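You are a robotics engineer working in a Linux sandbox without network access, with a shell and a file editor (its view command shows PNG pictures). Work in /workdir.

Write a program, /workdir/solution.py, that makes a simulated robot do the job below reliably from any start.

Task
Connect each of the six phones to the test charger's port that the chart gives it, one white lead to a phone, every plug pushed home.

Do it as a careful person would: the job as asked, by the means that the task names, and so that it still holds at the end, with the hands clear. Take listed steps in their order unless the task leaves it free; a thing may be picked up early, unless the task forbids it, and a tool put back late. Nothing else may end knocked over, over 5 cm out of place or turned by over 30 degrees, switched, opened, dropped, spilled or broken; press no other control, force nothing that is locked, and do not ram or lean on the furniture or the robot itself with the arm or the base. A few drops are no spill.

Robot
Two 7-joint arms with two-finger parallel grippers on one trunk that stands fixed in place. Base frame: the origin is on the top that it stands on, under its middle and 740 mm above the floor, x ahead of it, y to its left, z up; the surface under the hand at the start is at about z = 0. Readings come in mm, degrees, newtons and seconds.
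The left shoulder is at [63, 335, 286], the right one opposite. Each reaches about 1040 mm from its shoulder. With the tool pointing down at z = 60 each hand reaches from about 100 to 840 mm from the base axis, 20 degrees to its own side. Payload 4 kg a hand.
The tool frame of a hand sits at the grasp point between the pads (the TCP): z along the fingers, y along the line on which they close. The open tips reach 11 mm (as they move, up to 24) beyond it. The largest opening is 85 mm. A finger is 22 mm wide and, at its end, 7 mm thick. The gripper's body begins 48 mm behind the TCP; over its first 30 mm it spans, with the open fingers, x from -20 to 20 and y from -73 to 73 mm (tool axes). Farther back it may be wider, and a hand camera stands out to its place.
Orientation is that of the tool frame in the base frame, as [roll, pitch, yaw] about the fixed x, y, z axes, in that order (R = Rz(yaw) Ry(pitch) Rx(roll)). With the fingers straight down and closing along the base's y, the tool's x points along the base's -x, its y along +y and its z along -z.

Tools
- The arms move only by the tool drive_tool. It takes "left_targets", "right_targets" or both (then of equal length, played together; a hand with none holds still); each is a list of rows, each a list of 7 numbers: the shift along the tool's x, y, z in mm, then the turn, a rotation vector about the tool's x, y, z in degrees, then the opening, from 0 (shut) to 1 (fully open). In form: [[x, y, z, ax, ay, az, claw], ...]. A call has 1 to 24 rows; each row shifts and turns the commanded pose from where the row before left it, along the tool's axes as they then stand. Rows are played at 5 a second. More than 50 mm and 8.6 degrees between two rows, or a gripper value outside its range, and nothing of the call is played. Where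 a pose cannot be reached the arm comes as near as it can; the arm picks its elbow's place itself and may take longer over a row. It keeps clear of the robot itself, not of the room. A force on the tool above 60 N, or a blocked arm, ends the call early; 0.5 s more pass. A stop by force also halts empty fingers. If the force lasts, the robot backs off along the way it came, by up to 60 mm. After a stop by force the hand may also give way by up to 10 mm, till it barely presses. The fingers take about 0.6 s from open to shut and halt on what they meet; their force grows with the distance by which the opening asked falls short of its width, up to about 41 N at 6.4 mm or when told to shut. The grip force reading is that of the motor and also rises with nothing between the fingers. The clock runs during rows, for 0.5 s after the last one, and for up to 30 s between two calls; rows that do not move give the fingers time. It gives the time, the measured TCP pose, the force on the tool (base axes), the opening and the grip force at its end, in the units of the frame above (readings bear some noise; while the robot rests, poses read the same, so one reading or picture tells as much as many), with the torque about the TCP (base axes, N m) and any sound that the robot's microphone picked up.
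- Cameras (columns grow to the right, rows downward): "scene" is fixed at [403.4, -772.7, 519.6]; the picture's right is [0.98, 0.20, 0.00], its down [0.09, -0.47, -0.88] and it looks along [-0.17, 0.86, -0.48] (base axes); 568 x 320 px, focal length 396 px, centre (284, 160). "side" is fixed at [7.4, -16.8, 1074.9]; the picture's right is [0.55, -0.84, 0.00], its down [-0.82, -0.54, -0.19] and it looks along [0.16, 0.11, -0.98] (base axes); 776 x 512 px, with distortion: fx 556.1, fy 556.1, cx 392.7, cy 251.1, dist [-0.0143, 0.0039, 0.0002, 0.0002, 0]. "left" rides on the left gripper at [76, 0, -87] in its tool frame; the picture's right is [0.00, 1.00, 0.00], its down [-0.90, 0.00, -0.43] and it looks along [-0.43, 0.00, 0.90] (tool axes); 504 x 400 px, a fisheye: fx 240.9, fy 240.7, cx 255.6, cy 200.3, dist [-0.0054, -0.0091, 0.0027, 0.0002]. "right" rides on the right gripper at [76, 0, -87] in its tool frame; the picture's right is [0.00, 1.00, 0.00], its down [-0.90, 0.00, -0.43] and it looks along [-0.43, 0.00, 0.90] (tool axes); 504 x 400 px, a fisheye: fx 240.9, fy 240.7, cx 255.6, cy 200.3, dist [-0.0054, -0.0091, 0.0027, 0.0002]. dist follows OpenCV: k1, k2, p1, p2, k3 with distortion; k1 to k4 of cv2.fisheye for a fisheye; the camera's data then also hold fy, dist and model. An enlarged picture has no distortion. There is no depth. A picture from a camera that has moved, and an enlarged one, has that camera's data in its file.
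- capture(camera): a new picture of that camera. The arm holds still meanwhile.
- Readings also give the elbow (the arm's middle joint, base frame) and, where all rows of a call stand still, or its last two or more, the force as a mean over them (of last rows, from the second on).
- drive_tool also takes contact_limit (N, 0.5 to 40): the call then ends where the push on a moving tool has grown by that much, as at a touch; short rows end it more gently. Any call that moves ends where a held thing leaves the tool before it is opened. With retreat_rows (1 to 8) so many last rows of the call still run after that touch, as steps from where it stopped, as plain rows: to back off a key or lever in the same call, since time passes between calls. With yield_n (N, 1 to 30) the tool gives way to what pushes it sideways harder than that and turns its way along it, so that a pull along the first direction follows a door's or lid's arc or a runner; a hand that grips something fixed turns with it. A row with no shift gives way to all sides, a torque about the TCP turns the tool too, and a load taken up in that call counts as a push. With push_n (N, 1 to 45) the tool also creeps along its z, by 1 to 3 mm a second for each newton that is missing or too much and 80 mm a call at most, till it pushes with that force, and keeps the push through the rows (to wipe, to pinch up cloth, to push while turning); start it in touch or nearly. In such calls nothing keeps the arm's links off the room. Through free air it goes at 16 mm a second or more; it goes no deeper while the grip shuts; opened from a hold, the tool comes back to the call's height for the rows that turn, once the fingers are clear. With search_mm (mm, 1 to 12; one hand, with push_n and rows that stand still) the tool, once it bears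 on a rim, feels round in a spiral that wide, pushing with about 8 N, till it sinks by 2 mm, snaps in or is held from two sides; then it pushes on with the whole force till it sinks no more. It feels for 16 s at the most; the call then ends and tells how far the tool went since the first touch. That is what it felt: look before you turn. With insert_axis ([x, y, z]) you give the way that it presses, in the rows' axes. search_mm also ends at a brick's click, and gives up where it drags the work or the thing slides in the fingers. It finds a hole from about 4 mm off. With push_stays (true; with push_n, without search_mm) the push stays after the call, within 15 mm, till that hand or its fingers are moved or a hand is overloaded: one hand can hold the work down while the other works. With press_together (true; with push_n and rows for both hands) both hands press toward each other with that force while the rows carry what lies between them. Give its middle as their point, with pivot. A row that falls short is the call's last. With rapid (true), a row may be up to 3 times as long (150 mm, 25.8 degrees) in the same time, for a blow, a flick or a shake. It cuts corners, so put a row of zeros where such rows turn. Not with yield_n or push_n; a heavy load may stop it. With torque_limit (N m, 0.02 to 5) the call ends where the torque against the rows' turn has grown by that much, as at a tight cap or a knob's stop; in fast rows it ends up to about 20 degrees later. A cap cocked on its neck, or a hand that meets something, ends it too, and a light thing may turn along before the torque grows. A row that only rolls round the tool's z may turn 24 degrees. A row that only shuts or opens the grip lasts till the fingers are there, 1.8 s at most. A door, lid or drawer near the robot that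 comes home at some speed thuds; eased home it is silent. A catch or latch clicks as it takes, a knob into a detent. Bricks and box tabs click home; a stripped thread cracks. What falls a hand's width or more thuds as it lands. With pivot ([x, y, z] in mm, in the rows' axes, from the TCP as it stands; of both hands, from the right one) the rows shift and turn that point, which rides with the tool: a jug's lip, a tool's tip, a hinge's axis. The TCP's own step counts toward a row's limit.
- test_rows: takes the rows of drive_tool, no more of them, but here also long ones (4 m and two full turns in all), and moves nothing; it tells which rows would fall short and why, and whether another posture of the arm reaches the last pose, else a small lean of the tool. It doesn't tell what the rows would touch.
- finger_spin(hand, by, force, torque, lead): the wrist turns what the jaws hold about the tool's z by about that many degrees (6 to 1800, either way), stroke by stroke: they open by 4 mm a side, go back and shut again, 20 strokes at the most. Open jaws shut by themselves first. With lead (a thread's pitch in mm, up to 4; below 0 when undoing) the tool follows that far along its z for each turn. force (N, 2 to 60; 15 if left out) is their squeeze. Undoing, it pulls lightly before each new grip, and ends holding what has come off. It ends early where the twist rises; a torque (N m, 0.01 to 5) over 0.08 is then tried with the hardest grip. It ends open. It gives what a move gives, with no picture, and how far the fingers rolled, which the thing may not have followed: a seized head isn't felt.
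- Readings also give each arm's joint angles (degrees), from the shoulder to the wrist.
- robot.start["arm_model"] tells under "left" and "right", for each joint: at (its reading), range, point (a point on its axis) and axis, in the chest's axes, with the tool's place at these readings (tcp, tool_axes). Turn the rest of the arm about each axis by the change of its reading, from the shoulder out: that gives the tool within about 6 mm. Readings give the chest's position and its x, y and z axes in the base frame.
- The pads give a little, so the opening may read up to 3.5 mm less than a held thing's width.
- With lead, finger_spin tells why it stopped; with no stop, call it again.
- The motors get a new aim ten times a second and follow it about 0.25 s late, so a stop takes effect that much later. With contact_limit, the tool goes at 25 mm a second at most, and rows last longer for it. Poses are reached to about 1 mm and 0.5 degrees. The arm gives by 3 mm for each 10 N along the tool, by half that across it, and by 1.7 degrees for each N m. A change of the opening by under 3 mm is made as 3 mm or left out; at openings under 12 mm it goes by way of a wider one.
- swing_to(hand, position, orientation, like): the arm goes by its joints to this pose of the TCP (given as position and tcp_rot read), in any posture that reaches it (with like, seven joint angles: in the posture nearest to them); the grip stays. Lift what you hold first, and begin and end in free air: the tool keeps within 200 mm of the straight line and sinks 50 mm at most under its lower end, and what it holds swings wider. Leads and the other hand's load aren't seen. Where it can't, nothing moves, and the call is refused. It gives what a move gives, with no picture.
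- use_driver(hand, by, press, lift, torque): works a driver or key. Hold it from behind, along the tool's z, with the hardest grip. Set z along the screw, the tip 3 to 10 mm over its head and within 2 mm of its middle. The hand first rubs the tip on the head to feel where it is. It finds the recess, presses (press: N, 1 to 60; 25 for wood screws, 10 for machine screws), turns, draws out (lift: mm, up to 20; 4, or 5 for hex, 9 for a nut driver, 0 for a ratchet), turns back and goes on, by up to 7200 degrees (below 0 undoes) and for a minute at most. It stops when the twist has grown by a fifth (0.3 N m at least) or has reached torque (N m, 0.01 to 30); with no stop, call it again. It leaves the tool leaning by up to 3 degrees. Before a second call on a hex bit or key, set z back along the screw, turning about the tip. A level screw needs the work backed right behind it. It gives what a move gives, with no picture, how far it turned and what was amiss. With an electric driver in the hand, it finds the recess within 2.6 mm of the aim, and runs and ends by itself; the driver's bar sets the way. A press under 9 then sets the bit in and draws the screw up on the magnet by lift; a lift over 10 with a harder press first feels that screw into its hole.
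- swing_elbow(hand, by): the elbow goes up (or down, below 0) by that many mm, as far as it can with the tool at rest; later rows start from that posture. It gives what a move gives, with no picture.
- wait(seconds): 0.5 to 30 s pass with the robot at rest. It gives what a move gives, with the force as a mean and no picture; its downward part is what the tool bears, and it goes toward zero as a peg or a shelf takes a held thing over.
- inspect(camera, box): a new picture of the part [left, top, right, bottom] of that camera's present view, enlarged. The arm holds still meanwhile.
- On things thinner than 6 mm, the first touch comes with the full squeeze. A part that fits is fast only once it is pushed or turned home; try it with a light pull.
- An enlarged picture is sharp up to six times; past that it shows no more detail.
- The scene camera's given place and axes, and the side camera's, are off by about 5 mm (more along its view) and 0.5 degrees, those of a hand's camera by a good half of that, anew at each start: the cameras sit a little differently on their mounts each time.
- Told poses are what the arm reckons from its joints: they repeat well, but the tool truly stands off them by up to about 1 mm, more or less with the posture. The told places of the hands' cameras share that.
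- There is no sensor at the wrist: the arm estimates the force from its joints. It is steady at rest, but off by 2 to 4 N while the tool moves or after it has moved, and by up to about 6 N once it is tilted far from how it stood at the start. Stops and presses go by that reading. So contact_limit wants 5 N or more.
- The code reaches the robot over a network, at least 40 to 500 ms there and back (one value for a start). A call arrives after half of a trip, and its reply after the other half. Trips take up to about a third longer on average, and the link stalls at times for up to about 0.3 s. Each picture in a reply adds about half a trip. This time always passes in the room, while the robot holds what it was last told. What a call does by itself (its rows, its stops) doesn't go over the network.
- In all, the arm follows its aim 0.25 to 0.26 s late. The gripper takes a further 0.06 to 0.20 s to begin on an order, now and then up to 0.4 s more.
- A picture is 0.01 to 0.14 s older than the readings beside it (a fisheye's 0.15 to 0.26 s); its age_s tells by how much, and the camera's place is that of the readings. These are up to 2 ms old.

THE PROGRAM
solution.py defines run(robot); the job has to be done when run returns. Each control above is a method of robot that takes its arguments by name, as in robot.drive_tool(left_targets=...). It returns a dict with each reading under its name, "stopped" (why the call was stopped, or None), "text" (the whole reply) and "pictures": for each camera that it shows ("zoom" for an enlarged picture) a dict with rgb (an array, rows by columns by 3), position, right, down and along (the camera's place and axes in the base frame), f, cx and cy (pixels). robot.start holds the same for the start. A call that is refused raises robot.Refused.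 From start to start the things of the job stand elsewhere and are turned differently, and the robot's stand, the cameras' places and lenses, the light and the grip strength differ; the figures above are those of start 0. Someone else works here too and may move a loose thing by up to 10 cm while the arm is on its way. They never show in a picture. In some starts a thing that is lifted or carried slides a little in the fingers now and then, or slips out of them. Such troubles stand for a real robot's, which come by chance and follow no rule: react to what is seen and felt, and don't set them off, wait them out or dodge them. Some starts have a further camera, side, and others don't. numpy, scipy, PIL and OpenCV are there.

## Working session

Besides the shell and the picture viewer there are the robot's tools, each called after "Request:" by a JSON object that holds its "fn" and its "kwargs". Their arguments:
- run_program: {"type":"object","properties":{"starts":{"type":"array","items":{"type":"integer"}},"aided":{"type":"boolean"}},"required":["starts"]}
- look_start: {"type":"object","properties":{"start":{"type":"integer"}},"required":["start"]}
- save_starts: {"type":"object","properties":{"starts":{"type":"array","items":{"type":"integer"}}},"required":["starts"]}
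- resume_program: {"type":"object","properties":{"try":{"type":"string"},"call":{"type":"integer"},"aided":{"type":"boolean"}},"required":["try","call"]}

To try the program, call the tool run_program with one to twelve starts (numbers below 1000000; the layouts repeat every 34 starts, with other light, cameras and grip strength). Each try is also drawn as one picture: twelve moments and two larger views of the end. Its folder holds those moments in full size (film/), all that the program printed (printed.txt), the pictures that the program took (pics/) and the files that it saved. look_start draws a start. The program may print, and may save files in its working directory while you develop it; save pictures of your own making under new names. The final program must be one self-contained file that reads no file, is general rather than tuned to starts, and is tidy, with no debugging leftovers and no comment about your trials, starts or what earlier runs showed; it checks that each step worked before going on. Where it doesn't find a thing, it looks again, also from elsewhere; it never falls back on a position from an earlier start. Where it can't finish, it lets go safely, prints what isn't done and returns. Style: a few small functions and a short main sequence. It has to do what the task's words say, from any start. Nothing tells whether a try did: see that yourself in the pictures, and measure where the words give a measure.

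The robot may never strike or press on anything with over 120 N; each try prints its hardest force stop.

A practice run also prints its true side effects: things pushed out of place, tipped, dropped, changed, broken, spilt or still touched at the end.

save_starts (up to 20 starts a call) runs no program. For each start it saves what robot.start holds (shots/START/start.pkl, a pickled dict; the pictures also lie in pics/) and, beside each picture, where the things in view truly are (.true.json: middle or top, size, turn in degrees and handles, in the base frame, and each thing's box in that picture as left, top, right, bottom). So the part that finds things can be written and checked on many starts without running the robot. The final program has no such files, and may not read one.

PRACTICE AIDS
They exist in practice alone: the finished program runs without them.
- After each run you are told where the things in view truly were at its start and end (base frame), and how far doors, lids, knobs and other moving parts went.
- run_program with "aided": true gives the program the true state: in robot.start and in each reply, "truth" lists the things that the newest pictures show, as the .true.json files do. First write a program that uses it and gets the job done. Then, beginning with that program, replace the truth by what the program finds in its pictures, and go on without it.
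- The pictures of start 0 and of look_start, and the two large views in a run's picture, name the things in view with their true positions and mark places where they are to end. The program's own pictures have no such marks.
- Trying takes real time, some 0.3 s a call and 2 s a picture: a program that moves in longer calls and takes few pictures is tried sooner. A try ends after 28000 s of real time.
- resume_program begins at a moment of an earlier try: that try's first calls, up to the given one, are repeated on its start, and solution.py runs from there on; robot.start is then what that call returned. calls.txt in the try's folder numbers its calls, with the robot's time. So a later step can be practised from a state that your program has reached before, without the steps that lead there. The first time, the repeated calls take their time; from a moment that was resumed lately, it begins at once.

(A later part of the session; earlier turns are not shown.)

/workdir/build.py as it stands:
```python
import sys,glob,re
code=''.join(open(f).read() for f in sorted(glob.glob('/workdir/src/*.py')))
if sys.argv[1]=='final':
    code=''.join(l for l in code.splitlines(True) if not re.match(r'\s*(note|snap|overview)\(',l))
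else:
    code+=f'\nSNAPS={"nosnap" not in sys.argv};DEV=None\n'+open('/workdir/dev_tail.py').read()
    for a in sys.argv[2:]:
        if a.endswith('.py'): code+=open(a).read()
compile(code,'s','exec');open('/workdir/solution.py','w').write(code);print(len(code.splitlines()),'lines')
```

```bash
cd /workdir && for s in 0 11 13 17; do echo "== $s"; sed -n '/DROP/,$p' runs/052_start$s/log.txt | grep -v -E "lump|pushed|touch|socket|close " | cut -c1-170; done
```

```text
== 0
 75   169 DROP 3
 77   172 --- 1 regain_second_plug
100   200 standing [301.0 152.9 31.0] [2.2 6.5 -0.23 73.6 2.5 10.6] [0.04 0.96 -0.28 303.2 146.4 31.2] 0.43
100   200 standing [331.0 239.9 64.0] [6.7 -4.6 -11.9 -21.3 -21.3 20.5] [-0.36 -0.34 -0.87 337.7 244.6 75.9] 0.40
100   200 standing [298.0 -93.1 46.0] [1.02 3.2 10.5 -88.2 1.9 -9.2] [0.03 -1.00 -0.03 299.0 -96.2 35.5] 0.42
100   200 standing [326.0 126.9 50.5] [-2.9 38.0 2.8 -43.2 -51.1 -51.6] [-0.78 -0.43 -0.46 323.1 88.9 47.7] 0.70
100   200 take standing 38 -83.16 [-0.78 -0.43 -0.46 0.39 0.24 -0.89 325.1 89.6 67.8]
104   246 closed left [13.3]
105   248 --- 1 pass_back
110   269 held by left [13.3] [2.6 0.43 0.18 1.01 -0.39 0.00] 0.40
112   273 closed right [7.7]
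116   279 --- 1 pass_second_plug
119   289 held by right [7.7] [0.97 0.54 0.64 -1.04 -0.03 90.0] 0.66
122   294 closed left [13.6]
124   297 --- 1 plug_charger
126   298 charger [330.9 22.8 -0.78] 5.50
128   300 held 22.34 1.18 -6.93 0.84
130   302 held 21.31 1.88 -7.22 0.83
140   313   ! drive_tool  heard: snap
148   336 GIVING UP enough
150   355 FINISHED (2 0 0 0 0 0) 0
150   355 END real 617.73
== 11
 87   234 DROP 0
 89   238 --- 1 regain_second_plug
 91   244   ! swing_to None heard: thud
114   269 standing [286.0 229.0 16.0] [0.98 2.1 3.8 -26.8 -46.4 -63.4] [-0.72 -0.31 -0.62 287.0 226.9 12.2] 0.81
114   269 standing [328.0 439.0 37.0] [0.95 7.9 3.7 75.3 4.4 2.8] [0.08 0.96 -0.25 328.9 431.1 33.3] 0.47
114   269 standing [322.0 190.0 49.0] [2.2 2.7 14.6 -70.8 0.46 -4.4] [0.01 -0.94 -0.33 324.2 187.3 34.4] 0.42
114   269 standing [352.5 410.0 50.5] [-23.1 -21.8 8.0 98.5 5.7 3.4] [0.10 0.98 0.15 329.4 431.8 42.5] 0.48
114   269 take standing 48 20.46 [0.72 0.31 0.62 0.31 0.65 -0.69 289.7 219.3 31.4]
118   324 closed left [13.2]
119   326 --- 1 pass_back
125   343 held by left [12.8] [-1.49 0.76 2.9 1.31 -0.30 0.00] 0.44
127   348 closed right [7.6]
131   355 --- 1 pass_second_plug
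135   363 held by right [7.6] [0.90 0.55 -2.6 0.28 -0.24 90.0] 0.68
138   369 closed left [13.2]
140   373 --- 1 plug_charger
142   375 charger [352.9 307.6 -0.21] 5.50
144   377 held 23.33 -4.39 0.19 0.98
146   381 held 21.51 -3.16 -0.30 1.08
155   393   ! drive_tool  heard: snap
163   419 GIVING UP enough
166   438 FINISHED (2 0 0 0 0 0) 0
166   438 END real 888.87
== 13
 96   221 DROP 3
 98   224 --- 1 regain_second_plug
123   256 standing [412.0 367.2 16.0] [5.3 3.9 6.2 -48.6 34.4 73.5] [0.56 -0.62 -0.55 417.3 363.3 9.8] 0.88
123   256 standing [313.0 382.2 4.0] [9.4 -7.7 -0.08 -85.7 -65.9 -82.7] [-0.91 -0.41 -0.03 322.4 389.8 4.1] 0.79
123   256 standing [340.0 304.2 40.0] [3.7 6.4 5.6 78.9 -2.6 1.7] [-0.05 0.98 -0.19 343.7 297.7 34.4] 0.44
123   256 standing [372.6 281.2 50.5] [32.9 48.9 5.5 -76.3 7.6 11.4] [0.13 -0.96 -0.23 405.5 232.3 45.0] 0.52
123   256 take standing 41 27.73 [-0.58 0.80 -0.11 0.18 -0.00 -0.98 407.9 370.2 32.6]
127   303 closed left [13.1]
128   304 --- 1 pass_back
129   313   ! swing_to None heard: pop
130   313   REFUSED swing_to it found no way there; nothing moved [-4.2 15.9 -33.4 130.3 38.0 78.8 8.0] [-40.0 19.0 -77.9 136.5 21.7 46.0 125.9] [248.5 241.6 145.3]
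131   320   ! swing_to None heard: thud
135   328 held by left [13.1] [4.4 -1.18 2.8 2.0 -1.04 0.00] 0.43
137   332 closed right [8.1]
141   337 --- 1 pass_second_plug
144   343 held by right [7.6] [0.34 0.37 0.00 -1.35 -3.3 90.0] 0.63
147   348 closed left [13.1]
149   351 --- 1 plug_charger
151   352 charger [384.7 176.6 6.9] 5.50
153   354 held 23.06 1.98 -1.48 1.18
155   357 held 22.96 2.04 -1.52 1.19
164   366   ! drive_tool  heard: snap
172   390 GIVING UP enough
174   407 FINISHED (2 0 0 0 0 0) 1
174   407 END real 889.86
== 17
 75   169 DROP 3
 77   172 --- 1 regain_second_plug
101   200 standing [280.0 157.7 34.0] [3.1 6.8 1.9 73.6 5.5 10.1] [0.10 0.95 -0.28 283.1 150.8 32.1] 0.49
101   200 standing [196.0 325.7 7.0] [-5.3 8.4 7.1 78.4 11.1 23.7] [0.19 0.96 -0.20 190.7 317.3 -0.14] 0.54
101   200 standing [280.0 -88.3 49.0] [1.47 3.9 14.8 -84.1 4.8 -8.9] [0.08 -0.99 -0.10 281.5 -92.2 34.2] 0.41
101   200 standing [311.0 131.7 50.5] [-1.6 34.1 -2.3 -35.5 11.7 -3.2] [0.20 -0.57 -0.80 309.3 97.6 52.8] 0.57
101   200 take standing 42 -59.30 [-0.21 0.81 0.55 0.02 0.56 -0.83 306.8 94.2 75.6]
105   249 closed left [7.6]
106   250 --- 1 pass_back
111   280 held by left [7.6] [-0.30 1.06 0.86 1.13 -2.3 90.0] 0.49
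113   284 closed right [12.9]
117   291 --- 1 pass_second_plug
120   296 held by right [12.9] [-1.9 0.36 0.45 -0.69 0.33 0.00] 0.67
123   300 closed left [12.9]
125   303 --- 1 plug_charger
127   306 charger [309.0 27.3 -0.14] 5.50
129   308 held 23.36 -0.35 0.67 1.07
131   310 held 22.11 0.51 0.22 1.11
140   320   ! drive_tool  heard: snap
144   326 caught low [309.9 134.3 78.0] [-1.50 3.2 -2.5]
149   337 retaken [13.3] [1.6 0.90 0.00]
157   360 GIVING UP enough
160   378 FINISHED (2 0 0 0 0 0) 0
160   378 END real 733.26
```

```bash
cd /workdir && python3 build.py final && python3 -c "import solution" && grep -n -E "note\(|overview|pickle|snap\(|truth|open\(" solution.py; awk 'length>120{print FILENAME": "FNR}' solution.py; python3 -m pyflakes solution.py 2>&1 | head; cp -r src src_053; cp solution.py final_053.py; diff final_048.py solution.py
```

```text
1442 lines
python3.13: No module named pyflakes
108a109,113
>     def around(self, point):
>         """A box round a point, of the size that can be enlarged most."""
>         middle = np.clip(self.pixel(point), 42, np.array(self.grey.shape[::-1]) - 42).astype(int)
>         return [*(middle - 42).tolist(), *(middle + 42).tolist()]
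> 
256a262,280
> def find_lumps(views, known, *ranges):
>     """Places within ranges of x, y and z where all views show a new white thing that is thicker than a cord."""
>     def treat(image, how, size):
>         return cv2.morphologyEx(image, how, cv2.getStructuringElement(cv2.MORPH_ELLIPSE, (size, size)))
> 
>     points, scores, found = grid(*(np.arange(low, high, 3) for low, high in ranges)), np.inf, []
>     for view in views:
>         ground = treat(treat(view.white, cv2.MORPH_CLOSE, 9), cv2.MORPH_OPEN, 19)
>         image = np.maximum(treat(view.white, cv2.MORPH_OPEN, 4) - ground, 0)
>         for pixel in view.pixel(np.reshape(known, (-1, 3))):
>             cv2.circle(image, pixel.astype(int).tolist(), 13, 0, -1)
>         image = cv2.GaussianBlur(image, (0, 0), 1.5)
>         scores = np.minimum(scores, in_parts(lambda part: view.sample(image, part[None])[0], points))
>     while len(found) < 3 and scores.max() > 0.03:
>         found.append(points[scores.argmax()])
>         scores[np.linalg.norm(points - found[-1], axis=1) < 25] = 0
>     return found
> 
> 
300,301c324,328
< def locate_plug(views, frame, spans, twist=0, count=8000, held=True):
<     """The offsets of a plug in the air from a frame (see `moved`), within spans, and how well they fit."""
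---
> def locate_plug(views, frame, spans, twist=0, count=8000, held=True, known=()):
>     """The offsets of a plug in the air from a frame (see `moved`), within spans, and how well they fit.
> 
>     The places of known plugs are left out.
>     """
306c333,334
<         return np.mean([plug_fit(view, places, axes, step) for view in views], 0) - held * slip
---
>         taken = (cdist(places, np.reshape(known, (-1, 3))) < 13).any(1)
>         return np.mean([plug_fit(view, places, axes, step) for view in views], 0) - held * slip - taken
944a973,1025
> def sight_fallen(bench, port, aside):
>     """The pose of a second plug that has fallen on the table or on the charger; from looks at three places."""
>     left, y, views, close = bench.left, catch_spot(bench, port)[1, 3] + 40, [], []
>     spots = [within_reach(LEFT, pose(LANE - back, y + side + aside, CLEAR, 0, back / 4))
>              for back, side in ((0, 130), (60, 0), (0, -130))]
>     for spot in spots:
>         left.go(spot, near=ANY)
>         views.append(left.look())
>     ports = [above(bench.port(other), SEATED)[:3, 3] for other in range(6)]
>     known = [[*plug[:2], 4] for plug in bench.lying] + [ports[other] for other in range(6) if bench.plugged[other] == 2]
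>     lumps = find_lumps(views, known, (100, bench.phones[0] - 25), (y - 220, y + 200), (4, 70))
>     searches = [(lump, (15, 15, 15), 0.68) for lump in lumps] + [(ports[port], (35, 50, 8), 0.53)]
>     for spot, view in zip(spots[::-1], views[::-1]):
>         left.go(spot, near=ANY)
>         close.append([left.look(view.around(place)) for place, _, _ in searches])
>     found = []
>     for (place, spans, enough), views in zip(searches, zip(*close)):
>         frame = pose(*place, 0)
>         offsets, fit = locate_plug(views, frame, (*spans, 100, 100, 90), count=400000, held=False, known=known)
>         found += [(fit, moved(frame, offsets))] * int(fit > enough)
>     if not found:
>         raise Trouble("the second plug was not seen")
>     return max(found, key=lambda plug: plug[0])[1]
> 
> 
> def take_fallen(arm, plug):
>     """Takes a plug by its rear, crosswise or slanting from behind, whichever way its cord lets it lie or stand."""
>     ways, floor = [], CHARGER_TOP * (plug[2, 3] > CHARGER_TOP)
>     for face, twist, slant, flip in grid(range(0, 360, 90), range(-30, 31, 15), [105, 90, 70, 50], [0, 180]):
>         frame = plug @ turn("Z", face + twist)
>         grip = frame @ shift(z=-11) @ turn("YZ", -slant, flip) @ shift(z=-17)
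>         sunk = max(floor + 0.5 - (grid([-11, 11], [-20, 20], [24], [1]) @ grip[2]).min(), 0)
>         room = (HAND_BALLS[:-3, :3] @ grip[2, :3] + grip[2, 3] - HAND_BALLS[:-3, 3]).min()
>         if sunk < 6.5 and room > floor + 10 and grip[2, 2] < -0.4:
>             cost = 3 * abs(twist) + 2 * abs(90 - slant) + 30 * sunk + 200 * grip[2, 2]
>             ways.append((cost, frame, above(grip, sunk)))
>     planner, best, lowest = arm.planner(), None, np.inf
>     for cost, frame, grip in sorted(ways, key=lambda way: way[0]):
>         path = [above(grip, 100) @ shift(z=-70), grip @ shift(z=-70), grip, above(grip, 100)]
>         cost += min(planner.starts(path)[1], default=np.inf) if cost < lowest else 0
>         if cost < lowest:
>             best, lowest = (frame, path), cost
>     if not best:
>         raise Trouble("the second plug is out of reach")
>     frame, (over, before, grip, lifted) = best
>     arm.set_claw(AJAR)
>     arm.go(over, before, grip, lifted)
>     arm.drive(before, grip, stride=10, contact_limit=8, may_stop=True)
>     arm.grasp()
>     arm.grip = np.linalg.solve(arm.tool, frame)
>     arm.drive(lifted, stride=20)
> 
> 
946,947c1027,1028
<     """The left hand picks up a lead's second plug, which has fallen to the table; or a hand drags it into the open."""
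<     left, spot = bench.left, catch_spot(bench, port)[:3, 3]
---
>     """The left hand picks up a lead's second plug, which has fallen; or a hand drags it into the open."""
>     left, spot, aside = bench.left, catch_spot(bench, port)[:3, 3], (0, 70, -70)[tries // 2 % 3]
950c1031,1033
<     left.go(pose(LANE, spot[1] + (0, 80, -80)[tries % 3], 300, 0))
---
>     if tries % 2 == 0:
>         return take_fallen(left, sight_fallen(bench, port, aside))
>     left.go(pose(LANE, spot[1] + aside, 300, 0))
952c1035
<              if bench.within_cord(plug, 350) and not any(alike(plug, old, 15, 25) for old in bench.lying)]
---
>              if bench.within_cord(plug, 320) and not any(alike(plug, old, 15, 25) for old in bench.lying)]
1071,1076c1154,1161
<     if abs(left.grip[0, 2]) > 0.9:  # picked up from the table
<         take, side = above(level, 0 if tethered else 40) @ turn("Z", -90), (0, 0, 1)
<     else:
<         take, side = level, SECOND_SIDE if tethered else FIRST_SIDE
<     plug = facing(take @ ACROSS @ turn("Z", 90), side)
<     hold = plug @ np.linalg.inv(left.grip)
---
>     ways = [(level, SECOND_SIDE if tethered else FIRST_SIDE)]
>     if abs(left.grip[0, 2]) > 0.7:  # picked up from the table
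>         ways = [(above(level, 0 if tethered else 40) @ turn("Z", roll), (0, 0, 1)) for roll in (-90, -45)]
>     for take, side in ways:
>         plug = facing(take @ ACROSS @ turn("Z", 90), side)
>         hold = plug @ np.linalg.inv(left.grip)
>         if len(left.planner(alone=True).starts([hold, hold @ shift(z=-70)])[0]):
>             break
1320c1405
<         if len(history) == 40:
---
>         if len(history) == 40 or history[-8:] == [regain_second_plug] * 8:
```

```bash
cd /workdir && sed -i 's/(35, 50, 8), 0.53)/(35, 50, 8), 0.54)/' src/50_job.py && python3 build.py final && python3 -c "import solution" && rm -rf src_053 && cp -r src src_053 && cp solution.py final_053.py
```

```text
1442 lines
```

Request:
{"fn": "run_program", "kwargs": {"starts": [230,231,232,233,236,237,238,239,255,282]}}

```text
start 230: the program ran to its end; ended at 1800 s after 781 calls; force stops 0; side effects: none; picture: runs/053_start230/film.png
truly, at the start (base frame, mm): white charging lead middle [255.0, 316.0, 5.0]; charging lead plug middle [181.0, 236.0, 4.0], turned -32.0 degrees; charging lead plug middle [216.0, 214.0, 4.0], turned -32.0 degrees; white charging lead middle [241.0, 400.0, 2.0]; charging lead plug middle [273.0, 295.0, 4.0], turned 28.0 degrees; charging lead plug middle [310.0, 315.0, 4.0], turned 28.0 degrees; white charging lead middle [401.0, 429.0, 2.0]; charging lead plug middle [374.0, 322.0, 4.0], turned -3.0 degrees; charging lead plug middle [416.0, 320.0, 4.0], turned -3.0 degrees; white charging lead middle [133.0, -174.0, 2.0]; charging lead plug middle [148.0, -65.0, 4.0], turned -19.0 degrees; charging lead plug middle [188.0, -79.0, 4.0], turned -19.0 degrees; white charging lead middle [298.0, -228.0, 3.0];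 charging lead plug middle [275.0, -123.0, 4.0], turned 5.0 degrees; charging lead plug middle [312.0, -117.0, 4.0], turned -3.0 degrees; white charging lead middle [346.0, -240.0, 3.0]
truly, at the end (base frame, mm): white charging lead middle [398.0, 142.0, 102.0]; charging lead plug middle [388.0, 68.0, 51.0], turned 96.0 degrees; charging lead plug middle [467.0, 135.0, 159.0], turned 90.0 degrees; white charging lead middle [395.0, 262.0, 113.0]; charging lead plug middle [379.0, 152.0, 51.0], turned -81.0 degrees; charging lead plug middle [467.0, 295.0, 159.0], turned 90.0 degrees; white charging lead middle [441.0, 153.0, 132.0]; charging lead plug middle [469.0, 215.0, 159.0], turned 93.0 degrees; charging lead plug middle [375.0, 194.0, 51.0], turned -83.0 degrees; white charging lead middle [404.0, -72.0, 113.0]; charging lead plug middle [392.0, 27.0, 51.0], turned 97.0 degrees; charging lead plug middle [467.0, -105.0, 159.0], turned -88.0 degrees; white charging lead middle [438.0, -77.0, 124.0]; charging lead plug middle [397.0, -15.0, 51.0], turned 96.0 degrees; charging lead plug middle [467.0, -25.0, 159.0], turned -87.0 degrees; white charging lead middle [434.0, 141.0, 144.0]
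Port 4: the plug sits askew in the fingers
Port 4: the socket was not seen
Port 4: the plug did not go home
Port 3: it no longer lies there
Port 5: it no longer lies there
Port 5: stopped in row 9 (right hand): the held thing left the tool; the commanded pose is now the measured one
All twelve plugs snapped home.

start 231: the program ran to its end; ended at 1502 s after 649 calls; force stops 0; side effects: none; picture: runs/053_start231/film.png
truly, at the start (base frame, mm): white charging lead middle [216.0, 221.0, 3.0]; charging lead plug middle [149.0, 139.0, 4.0], turned -33.0 degrees; charging lead plug middle [184.0, 116.0, 4.0], turned -33.0 degrees; white charging lead middle [244.0, 301.0, 2.0]; charging lead plug middle [224.0, 192.0, 4.0], turned 1.0 degrees; charging lead plug middle [266.0, 193.0, 4.0], turned 1.0 degrees; white charging lead middle [309.0, 320.0, 2.0]; charging lead plug middle [299.0, 210.0, 4.0], turned 6.0 degrees; charging lead plug middle [341.0, 214.0, 4.0], turned 6.0 degrees; white charging lead middle [272.0, -205.0, 2.0]; charging lead plug middle [238.0, -101.0, 4.0], turned 7.0 degrees; charging lead plug middle [280.0, -95.0, 4.0], turned 7.0 degrees; white charging lead middle [333.0, -337.0, 3.0]; charging lead plug middle [280.0, -241.0, 4.0], turned 18.0 degrees; charging lead plug middle [320.0, -227.0, 4.0], turned 18.0 degrees; white charging lead middle [408.0, -345.0, 9.0]
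truly, at the end (base frame, mm): white charging lead middle [407.0, 55.0, 103.0]; charging lead plug middle [382.0, -23.0, 51.0], turned -97.0 degrees; charging lead plug middle [467.0, 35.0, 159.0], turned 88.0 degrees; white charging lead middle [407.0, 165.0, 110.0]; charging lead plug middle [395.0, 61.0, 51.0], turned -96.0 degrees; charging lead plug middle [466.0, 195.0, 159.0], turned 89.0 degrees; white charging lead middle [437.0, 168.0, 122.0]; charging lead plug middle [401.0, 102.0, 51.0], turned -96.0 degrees; charging lead plug middle [467.0, 115.0, 159.0], turned 87.0 degrees; white charging lead middle [438.0, -119.0, 116.0]; charging lead plug middle [467.0, -205.0, 159.0], turned -91.0 degrees; charging lead plug middle [377.0, -64.0, 51.0], turned 81.0 degrees; white charging lead middle [423.0, -170.0, 122.0]; charging lead plug middle [370.0, -106.0, 51.0], turned 81.0 degrees; charging lead plug middle [468.0, -125.0, 159.0], turned -87.0 degrees; white charging lead middle [436.0, 45.0, 143.0]
Port 2: the plug did not go home
Port 5: stopped in row 10 (right hand): the held thing left the tool; the commanded pose is now the measured one
Port 5: the plug did not go home
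All twelve plugs snapped home.

start 232: the program ran to its end; ended at 1477 s after 602 calls; force stops 0; side effects: none; picture: runs/053_start232/film.png
truly, at the start (base frame, mm): white charging lead middle [330.0, 308.0, 5.0]; charging lead plug middle [272.0, 215.0, 4.0], turned -14.0 degrees; charging lead plug middle [313.0, 205.0, 4.0], turned -14.0 degrees; white charging lead middle [195.0, 354.0, 2.0]; charging lead plug middle [149.0, 254.0, 4.0], turned -14.0 degrees; charging lead plug middle [190.0, 244.0, 4.0], turned -14.0 degrees; white charging lead middle [303.0, 382.0, 2.0]; charging lead plug middle [329.0, 275.0, 4.0], turned 25.0 degrees; charging lead plug middle [367.0, 292.0, 4.0], turned 25.0 degrees; white charging lead middle [131.0, -188.0, 2.0]; charging lead plug middle [184.0, -91.0, 4.0], turned -40.0 degrees; charging lead plug middle [216.0, -118.0, 4.0], turned -39.0 degrees; white charging lead middle [252.0, -95.0, 2.0]; charging lead plug middle [197.0, 1.0, 4.0], turned 19.0 degrees; charging lead plug middle [237.0, 14.0, 4.0], turned 19.0 degrees; white charging lead middle [306.0, -195.0, 2.0]
truly, at the end (base frame, mm): white charging lead middle [435.0, 47.0, 133.0]; charging lead plug middle [467.0, 135.0, 159.0], turned 93.0 degrees; charging lead plug middle [380.0, 77.0, 51.0], turned -87.0 degrees; white charging lead middle [430.0, 194.0, 172.0]; charging lead plug middle [467.0, 295.0, 159.0], turned 93.0 degrees; charging lead plug middle [377.0, 160.0, 51.0], turned -89.0 degrees; white charging lead middle [421.0, 268.0, 126.0]; charging lead plug middle [376.0, 203.0, 51.0], turned -85.0 degrees; charging lead plug middle [467.0, 215.0, 159.0], turned 87.0 degrees; white charging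 lead middle [431.0, 45.0, 133.0]; charging lead plug middle [467.0, -25.0, 159.0], turned -93.0 degrees; charging lead plug middle [382.0, -7.0, 51.0], turned 93.0 degrees; white charging lead middle [429.0, -4.0, 131.0]; charging lead plug middle [467.0, -105.0, 159.0], turned -93.0 degrees; charging lead plug middle [381.0, 35.0, 51.0], turned 93.0 degrees; white charging lead middle [419.0, 37.0, 114.0]
All twelve plugs snapped home.

start 233: the program ran to its end; ended at 1435 s after 638 calls; force stops 0; side effects: none; picture: runs/053_start233/film.png
truly, at the start (base frame, mm): white charging lead middle [108.0, 198.0, 2.0]; charging lead plug middle [117.0, 89.0, 4.0], turned 16.0 degrees; charging lead plug middle [158.0, 100.0, 4.0], turned 16.0 degrees; white charging lead middle [277.0, 158.0, 2.0]; charging lead plug middle [227.0, 60.0, 4.0], turned -16.0 degrees; charging lead plug middle [267.0, 49.0, 4.0], turned -16.0 degrees; white charging lead middle [412.0, 297.0, 2.0]; charging lead plug middle [358.0, 201.0, 4.0], turned -18.0 degrees; charging lead plug middle [398.0, 188.0, 4.0], turned -18.0 degrees; white charging lead middle [171.0, -221.0, 5.0]; charging lead plug middle [86.0, -151.0, 4.0], turned 36.0 degrees; charging lead plug middle [120.0, -126.0, 4.0], turned 36.0 degrees; white charging lead middle [185.0, -290.0, 2.0]; charging lead plug middle [165.0, -182.0, 4.0], turned -1.0 degrees; charging lead plug middle [207.0, -182.0, 4.0], turned -1.0 degrees; white charging lead middle [324.0, -296.0, 2.0]
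truly, at the end (base frame, mm): white charging lead middle [383.0, 53.0, 114.0]; charging lead plug middle [352.0, -18.0, 51.0], turned -90.0 degrees; charging lead plug middle [467.0, 35.0, 159.0], turned 88.0 degrees; white charging lead middle [427.0, 92.0, 160.0]; charging lead plug middle [467.0, 195.0, 159.0], turned 93.0 degrees; charging lead plug middle [352.0, 67.0, 51.0], turned -91.0 degrees; white charging lead middle [415.0, 168.0, 124.0]; charging lead plug middle [353.0, 108.0, 51.0], turned -88.0 degrees; charging lead plug middle [467.0, 115.0, 159.0], turned 87.0 degrees; white charging lead middle [392.0, -169.0, 115.0]; charging lead plug middle [352.0, -60.0, 51.0], turned 90.0 degrees; charging lead plug middle [467.0, -205.0, 159.0], turned -89.0 degrees; white charging lead middle [422.0, -59.0, 116.0]; charging lead plug middle [467.0, -125.0, 159.0], turned -92.0 degrees; charging lead plug middle [352.0, -102.0, 51.0], turned 91.0 degrees; white charging lead middle [423.0, 41.0, 128.0]
All twelve plugs snapped home.

start 236: the program ran to its end; ended at 1508 s after 652 calls; force stops 0; side effects: none; picture: runs/053_start236/film.png
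truly, at the start (base frame, mm): white charging lead middle [95.0, 166.0, 2.0]; charging lead plug middle [141.0, 65.0, 4.0], turned 35.0 degrees; charging lead plug middle [175.0, 90.0, 4.0], turned 35.0 degrees; white charging lead middle [242.0, 218.0, 2.0]; charging lead plug middle [231.0, 109.0, 4.0], turned 6.0 degrees; charging lead plug middle [273.0, 113.0, 4.0], turned 6.0 degrees; white charging lead middle [320.0, 288.0, 2.0]; charging lead plug middle [313.0, 178.0, 4.0], turned 8.0 degrees; charging lead plug middle [355.0, 184.0, 4.0], turned 8.0 degrees; white charging lead middle [220.0, -318.0, 2.0]; charging lead plug middle [207.0, -208.0, 4.0], turned -4.0 degrees; charging lead plug middle [249.0, -211.0, 4.0], turned -4.0 degrees; white charging lead middle [204.0, -216.0, 3.0]; charging lead plug middle [165.0, -113.0, 4.0], turned 10.0 degrees; charging lead plug middle [206.0, -105.0, 4.0], turned 10.0 degrees; white charging lead middle [366.0, -332.0, 2.0]
truly, at the end (base frame, mm): white charging lead middle [398.0, 47.0, 105.0]; charging lead plug middle [370.0, -34.0, 51.0], turned -97.0 degrees; charging lead plug middle [467.0, 35.0, 159.0], turned 88.0 degrees; white charging lead middle [445.0, 93.0, 164.0]; charging lead plug middle [467.0, 195.0, 159.0], turned 93.0 degrees; charging lead plug middle [381.0, 50.0, 51.0], turned -95.0 degrees; white charging lead middle [430.0, 161.0, 119.0]; charging lead plug middle [386.0, 92.0, 51.0], turned -95.0 degrees; charging lead plug middle [467.0, 115.0, 159.0], turned 87.0 degrees; white charging lead middle [425.0, -63.0, 119.0]; charging lead plug middle [467.0, -125.0, 159.0], turned -92.0 degrees; charging lead plug middle [359.0, -117.0, 51.0], turned 84.0 degrees; white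 charging lead middle [396.0, -177.0, 111.0]; charging lead plug middle [364.0, -75.0, 51.0], turned 83.0 degrees; charging lead plug middle [467.0, -205.0, 159.0], turned -87.0 degrees; white charging lead middle [423.0, 32.0, 141.0]
Port 3: the plug did not go home
Port 5: the plug did not go home
All twelve plugs snapped home.

start 237: the program ran to its end; ended at 2344 s after 878 calls; force stops 0; side effects: none; picture: runs/053_start237/film.png
truly, at the start (base frame, mm): white charging lead middle [194.0, 292.0, 2.0]; charging lead plug middle [120.0, 211.0, 4.0], turned -31.0 degrees; charging lead plug middle [156.0, 189.0, 4.0], turned -31.0 degrees; white charging lead middle [302.0, 345.0, 2.0]; charging lead plug middle [224.0, 271.0, 4.0], turned -34.0 degrees; charging lead plug middle [255.0, 242.0, 4.0], turned -34.0 degrees; white charging lead middle [385.0, 354.0, 2.0]; charging lead plug middle [336.0, 254.0, 4.0], turned -15.0 degrees; charging lead plug middle [376.0, 247.0, 4.0], turned -13.0 degrees; white charging lead middle [224.0, -184.0, 3.0]; charging lead plug middle [188.0, -79.0, 4.0], turned 9.0 degrees; charging lead plug middle [230.0, -74.0, 4.0], turned 8.0 degrees; white charging lead middle [213.0, -259.0, 3.0]; charging lead plug middle [180.0, -153.0, 4.0], turned 5.0 degrees; charging lead plug middle [221.0, -150.0, 4.0], turned 5.0 degrees; white charging lead middle [260.0, -244.0, 4.0]
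truly, at the end (base frame, mm): white charging lead middle [353.0, 115.0, 107.0]; charging lead plug middle [330.0, 46.0, 51.0], turned -91.0 degrees; charging lead plug middle [417.0, 85.0, 159.0], turned 88.0 degrees; white charging lead middle [388.0, 149.0, 169.0]; charging lead plug middle [417.0, 245.0, 159.0], turned 93.0 degrees; charging lead plug middle [334.0, 130.0, 51.0], turned -93.0 degrees; white charging lead middle [385.0, 113.0, 113.0]; charging lead plug middle [417.0, 165.0, 159.0], turned 93.0 degrees; charging lead plug middle [336.0, 172.0, 51.0], turned -93.0 degrees; white charging lead middle [383.0, -12.0, 107.0]; charging lead plug middle [326.0, -38.0, 51.0], turned -91.0 degrees; charging lead plug middle [417.0, -75.0, 159.0], turned 88.0 degrees; white charging lead middle [382.0, 10.0, 96.0]; charging lead plug middle [332.0, 88.0, 51.0], turned 87.0 degrees; charging lead plug middle [417.0, 5.0, 159.0], turned -87.0 degrees; white charging lead middle [390.0, -65.0, 108.0]
Port 3: the hanging plug was not seen
Port 3: the hanging plug was not seen
Port 3: the hanging plug was not seen
Port 3: the hanging plug was not seen
Port 3: the hanging plug was not seen
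Port 3: the hanging plug was not seen
Port 5: it no longer lies there
All twelve plugs snapped home.

start 238: the program ran to its end; ended at 1430 s after 625 calls; force stops 0; side effects: none; picture: runs/053_start238/film.png
truly, at the start (base frame, mm): white charging lead middle [184.0, 283.0, 2.0]; charging lead plug middle [154.0, 182.0, 4.0], turned -16.0 degrees; charging lead plug middle [194.0, 171.0, 4.0], turned -16.0 degrees; white charging lead middle [239.0, 362.0, 2.0]; charging lead plug middle [210.0, 256.0, 4.0], turned -4.0 degrees; charging lead plug middle [252.0, 252.0, 4.0], turned -4.0 degrees; white charging lead middle [379.0, 321.0, 2.0]; charging lead plug middle [306.0, 240.0, 4.0], turned -34.0 degrees; charging lead plug middle [341.0, 216.0, 4.0], turned -34.0 degrees; white charging lead middle [82.0, -174.0, 2.0]; charging lead plug middle [97.0, -65.0, 4.0], turned -19.0 degrees; charging lead plug middle [136.0, -79.0, 4.0], turned -19.0 degrees; white charging lead middle [217.0, -187.0, 2.0]; charging lead plug middle [185.0, -81.0, 4.0], turned 6.0 degrees; charging lead plug middle [227.0, -77.0, 4.0], turned 6.0 degrees; white charging lead middle [316.0, -290.0, 2.0]
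truly, at the end (base frame, mm): white charging lead middle [384.0, 83.0, 137.0]; charging lead plug middle [332.0, 46.0, 51.0], turned -92.0 degrees; charging lead plug middle [417.0, 5.0, 159.0], turned 87.0 degrees; white charging lead middle [350.0, 203.0, 113.0]; charging lead plug middle [333.0, 88.0, 51.0], turned -88.0 degrees; charging lead plug middle [417.0, 245.0, 159.0], turned 90.0 degrees; white charging lead middle [369.0, 206.0, 116.0]; charging lead plug middle [334.0, 130.0, 51.0], turned -89.0 degrees; charging lead plug middle [417.0, 165.0, 159.0], turned 87.0 degrees; white charging lead middle [349.0, -32.0, 114.0]; charging lead plug middle [417.0, -75.0, 159.0], turned -92.0 degrees; charging lead plug middle [329.0, -80.0, 51.0], turned 89.0 degrees; white charging lead middle [353.0, -137.0, 112.0]; charging lead plug middle [331.0, -38.0, 51.0], turned 89.0 degrees; charging lead plug middle [417.0, -155.0, 159.0], turned -89.0 degrees; white charging lead middle [371.0, 25.0, 178.0]
Port 6: stopped in row 5 (right hand): the held thing left the tool; the commanded pose is now the measured one
All twelve plugs snapped home.

start 239: the program ran to its end; ended at 1394 s after 606 calls; force stops 0; side effects: none; picture: runs/053_start239/film.png
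truly, at the start (base frame, mm): white charging lead middle [167.0, 331.0, 2.0]; charging lead plug middle [169.0, 221.0, 4.0], turned 12.0 degrees; charging lead plug middle [210.0, 229.0, 4.0], turned 12.0 degrees; white charging lead middle [255.0, 413.0, 2.0]; charging lead plug middle [278.0, 306.0, 4.0], turned 23.0 degrees; charging lead plug middle [316.0, 322.0, 4.0], turned 23.0 degrees; white charging lead middle [420.0, 436.0, 2.0]; charging lead plug middle [384.0, 332.0, 4.0], turned -8.0 degrees; charging lead plug middle [425.0, 326.0, 4.0], turned -8.0 degrees; white charging lead middle [193.0, -71.0, 4.0]; charging lead plug middle [155.0, 35.0, 4.0], turned 1.0 degrees; charging lead plug middle [197.0, 36.0, 4.0], turned 1.0 degrees; white charging lead middle [223.0, -151.0, 2.0]; charging lead plug middle [157.0, -62.0, 4.0], turned 26.0 degrees; charging lead plug middle [195.0, -44.0, 4.0], turned 26.0 degrees; white charging lead middle [385.0, -245.0, 2.0]
truly, at the end (base frame, mm): white charging lead middle [411.0, 164.0, 119.0]; charging lead plug middle [370.0, 87.0, 51.0], turned -99.0 degrees; charging lead plug middle [469.0, 135.0, 159.0], turned 87.0 degrees; white charging lead middle [457.0, 197.0, 154.0]; charging lead plug middle [467.0, 295.0, 159.0], turned 93.0 degrees; charging lead plug middle [385.0, 170.0, 51.0], turned -100.0 degrees; white charging lead middle [431.0, 184.0, 101.0]; charging lead plug middle [467.0, 215.0, 159.0], turned 93.0 degrees; charging lead plug middle [392.0, 212.0, 51.0], turned -100.0 degrees; white charging lead middle [430.0, 4.0, 135.0]; charging lead plug middle [467.0, -105.0, 159.0], turned -93.0 degrees; charging lead plug middle [364.0, 45.0, 51.0], turned 81.0 degrees; white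 charging lead middle [425.0, 45.0, 121.0]; charging lead plug middle [467.0, -25.0, 159.0], turned -93.0 degrees; charging lead plug middle [356.0, 4.0, 51.0], turned 82.0 degrees; white charging lead middle [439.0, 124.0, 109.0]
All twelve plugs snapped home.

start 255: the program ran to its end; ended at 1525 s after 617 calls; force stops 0; side effects: none; picture: runs/053_start255/film.png
truly, at the start (base frame, mm): white charging lead middle [214.0, 265.0, 2.0]; charging lead plug middle [196.0, 159.0, 4.0], turned 4.0 degrees; charging lead plug middle [237.0, 156.0, 4.0], turned 0.0 degrees; white charging lead middle [206.0, 370.0, 3.0]; charging lead plug middle [224.0, 261.0, 4.0], turned 22.0 degrees; charging lead plug middle [265.0, 276.0, 4.0], turned 21.0 degrees; white charging lead middle [354.0, 312.0, 2.0]; charging lead plug middle [296.0, 219.0, 4.0], turned -21.0 degrees; charging lead plug middle [335.0, 204.0, 4.0], turned -21.0 degrees; white charging lead middle [96.0, -193.0, 3.0]; charging lead plug middle [139.0, -88.0, 4.0], turned -34.0 degrees; charging lead plug middle [175.0, -118.0, 4.0], turned -30.0 degrees; white charging lead middle [173.0, -113.0, 2.0]; charging lead plug middle [197.0, -8.0, 4.0], turned -26.0 degrees; charging lead plug middle [237.0, -21.0, 4.0], turned -23.0 degrees; white charging lead middle [353.0, -278.0, 2.0]
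truly, at the end (base frame, mm): white charging lead middle [376.0, 84.0, 144.0]; charging lead plug middle [312.0, 48.0, 51.0], turned -90.0 degrees; charging lead plug middle [418.0, 5.0, 159.0], turned 87.0 degrees; white charging lead middle [389.0, 142.0, 155.0]; charging lead plug middle [417.0, 245.0, 159.0], turned 93.0 degrees; charging lead plug middle [313.0, 90.0, 51.0], turned -90.0 degrees; white charging lead middle [364.0, 206.0, 117.0]; charging lead plug middle [313.0, 133.0, 51.0], turned -89.0 degrees; charging lead plug middle [417.0, 165.0, 159.0], turned 87.0 degrees; white charging lead middle [373.0, -133.0, 125.0]; charging lead plug middle [311.0, -78.0, 51.0], turned 90.0 degrees; charging lead plug middle [418.0, -75.0, 159.0], turned -87.0 degrees; white charging lead middle [378.0, -56.0, 129.0]; charging lead plug middle [417.0, -155.0, 159.0], turned -93.0 degrees; charging lead plug middle [311.0, -36.0, 51.0], turned 91.0 degrees; white charging lead middle [345.0, 87.0, 105.0]
All twelve plugs snapped home.

start 282: the program ran to its end; ended at 1402 s after 605 calls; force stops 0; side effects: none; picture: runs/053_start282/film.png
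truly, at the start (base frame, mm): white charging lead middle [204.0, 332.0, 2.0]; charging lead plug middle [185.0, 224.0, 4.0], turned 1.0 degrees; charging lead plug middle [227.0, 224.0, 4.0], turned 1.0 degrees; white charging lead middle [322.0, 395.0, 2.0]; charging lead plug middle [272.0, 296.0, 4.0], turned -15.0 degrees; charging lead plug middle [313.0, 285.0, 4.0], turned -15.0 degrees; white charging lead middle [408.0, 401.0, 2.0]; charging lead plug middle [376.0, 296.0, 4.0], turned -6.0 degrees; charging lead plug middle [418.0, 292.0, 4.0], turned -6.0 degrees; white charging lead middle [95.0, -113.0, 2.0]; charging lead plug middle [92.0, -2.0, 4.0], turned -9.0 degrees; charging lead plug middle [133.0, -9.0, 4.0], turned -9.0 degrees; white charging lead middle [282.0, -85.0, 2.0]; charging lead plug middle [219.0, 3.0, 4.0], turned 29.0 degrees; charging lead plug middle [256.0, 24.0, 4.0], turned 29.0 degrees; white charging lead middle [354.0, -246.0, 3.0]
truly, at the end (base frame, mm): white charging lead middle [432.0, 135.0, 139.0]; charging lead plug middle [384.0, 96.0, 51.0], turned -91.0 degrees; charging lead plug middle [467.0, 55.0, 159.0], turned 87.0 degrees; white charging lead middle [456.0, 193.0, 156.0]; charging lead plug middle [467.0, 295.0, 159.0], turned 93.0 degrees; charging lead plug middle [386.0, 138.0, 51.0], turned -92.0 degrees; white charging lead middle [453.0, 147.0, 128.0]; charging lead plug middle [467.0, 215.0, 159.0], turned 93.0 degrees; charging lead plug middle [388.0, 180.0, 51.0], turned -93.0 degrees; white charging lead middle [397.0, -84.0, 117.0]; charging lead plug middle [380.0, 12.0, 51.0], turned 87.0 degrees; charging lead plug middle [467.0, -105.0, 159.0], turned -90.0 degrees; white charging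 lead middle [431.0, 32.0, 123.0]; charging lead plug middle [467.0, -25.0, 159.0], turned -93.0 degrees; charging lead plug middle [377.0, -30.0, 51.0], turned 87.0 degrees; white charging lead middle [393.0, 138.0, 117.0]
All twelve plugs snapped home.
```

```bash
cd /workdir && for d in runs/053_start*; do echo "== $d"; cut -c1-200 $d/printed.txt; done; cat q4.py
```

```text
== runs/053_start230
Port 4: the plug sits askew in the fingers
Port 4: the socket was not seen
Port 4: the plug did not go home
Port 3: it no longer lies there
Port 5: it no longer lies there
Port 5: stopped in row 9 (right hand): the held thing left the tool; the commanded pose is now the measured one
All twelve plugs snapped home.
== runs/053_start231
Port 2: the plug did not go home
Port 5: stopped in row 10 (right hand): the held thing left the tool; the commanded pose is now the measured one
Port 5: the plug did not go home
All twelve plugs snapped home.
== runs/053_start232
All twelve plugs snapped home.
== runs/053_start233
All twelve plugs snapped home.
== runs/053_start236
Port 3: the plug did not go home
Port 5: the plug did not go home
All twelve plugs snapped home.
== runs/053_start237
Port 3: the hanging plug was not seen
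Port 3: the hanging plug was not seen
Port 3: the hanging plug was not seen
Port 3: the hanging plug was not seen
Port 3: the hanging plug was not seen
Port 3: the hanging plug was not seen
Port 5: it no longer lies there
All twelve plugs snapped home.
== runs/053_start238
Port 6: stopped in row 5 (right hand): the held thing left the tool; the commanded pose is now the measured one
All twelve plugs snapped home.
== runs/053_start239
All twelve plugs snapped home.
== runs/053_start255
All twelve plugs snapped home.
== runs/053_start282
All twelve plugs snapped home.
from PIL import Image, ImageDraw
import glob,sys
S=sys.argv[2:]
ims=[]
for s in S:
    f=sorted(glob.glob(f'runs/{sys.argv[1]}_start{s}/film/*.png'))[-1]
    im=Image.open(f).convert('RGB');print(s,f,im.size)
    ims.append((s,im))
W,H=640,420
M=Image.new('RGB',(W*3,H*((len(ims)+2)//3)))
for i,(s,im) in enumerate(ims):
    im=im.copy();im.thumbnail((W,H));d=ImageDraw.Draw(im);d.text((5,5),s,fill='yellow');M.paste(im,(i%3*W,i//3*H))
M.save('v/m.png')
```

```bash
cd /workdir && cmp solution.py final_053.py && echo same; ls runs/053_start230/film runs/053_start230 | head -40; ls runs/053_start230/pics | head -8; ls runs/053_start230/pics | tail -4; python3 q4.py 053 230 231 232 233 236 237 238 239 255 282
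```

```text
same
runs/053_start230:
calls.txt
film
film.png
pics
printed.txt
solution.py

runs/053_start230/film:
00_0s.png
01_70s.png
02_139s.png
03_198s.png
04_280s.png
05_405s.png
06_637s.png
07_891s.png
08_1104s.png
09_1299s.png
10_1607s.png
11_1800s.png
000_left.json
000_left.png
000_right.json
000_right.png
000_scene.json
000_scene.png
000_side.json
000_side.png
817_zoom.json
817_zoom.png
823_zoom.json
823_zoom.png
230 runs/053_start230/film/11_1800s.png (640, 400)
231 runs/053_start231/film/11_1502s.png (640, 400)
232 runs/053_start232/film/11_1477s.png (640, 400)
233 runs/053_start233/film/11_1435s.png (640, 400)
236 runs/053_start236/film/11_1508s.png (640, 400)
237 runs/053_start237/film/11_2344s.png (640, 400)
238 runs/053_start238/film/11_1430s.png (640, 400)
239 runs/053_start239/film/11_1394s.png (640, 400)
255 runs/053_start255/film/11_1525s.png (640, 400)
282 runs/053_start282/film/11_1402s.png (640, 400)
```

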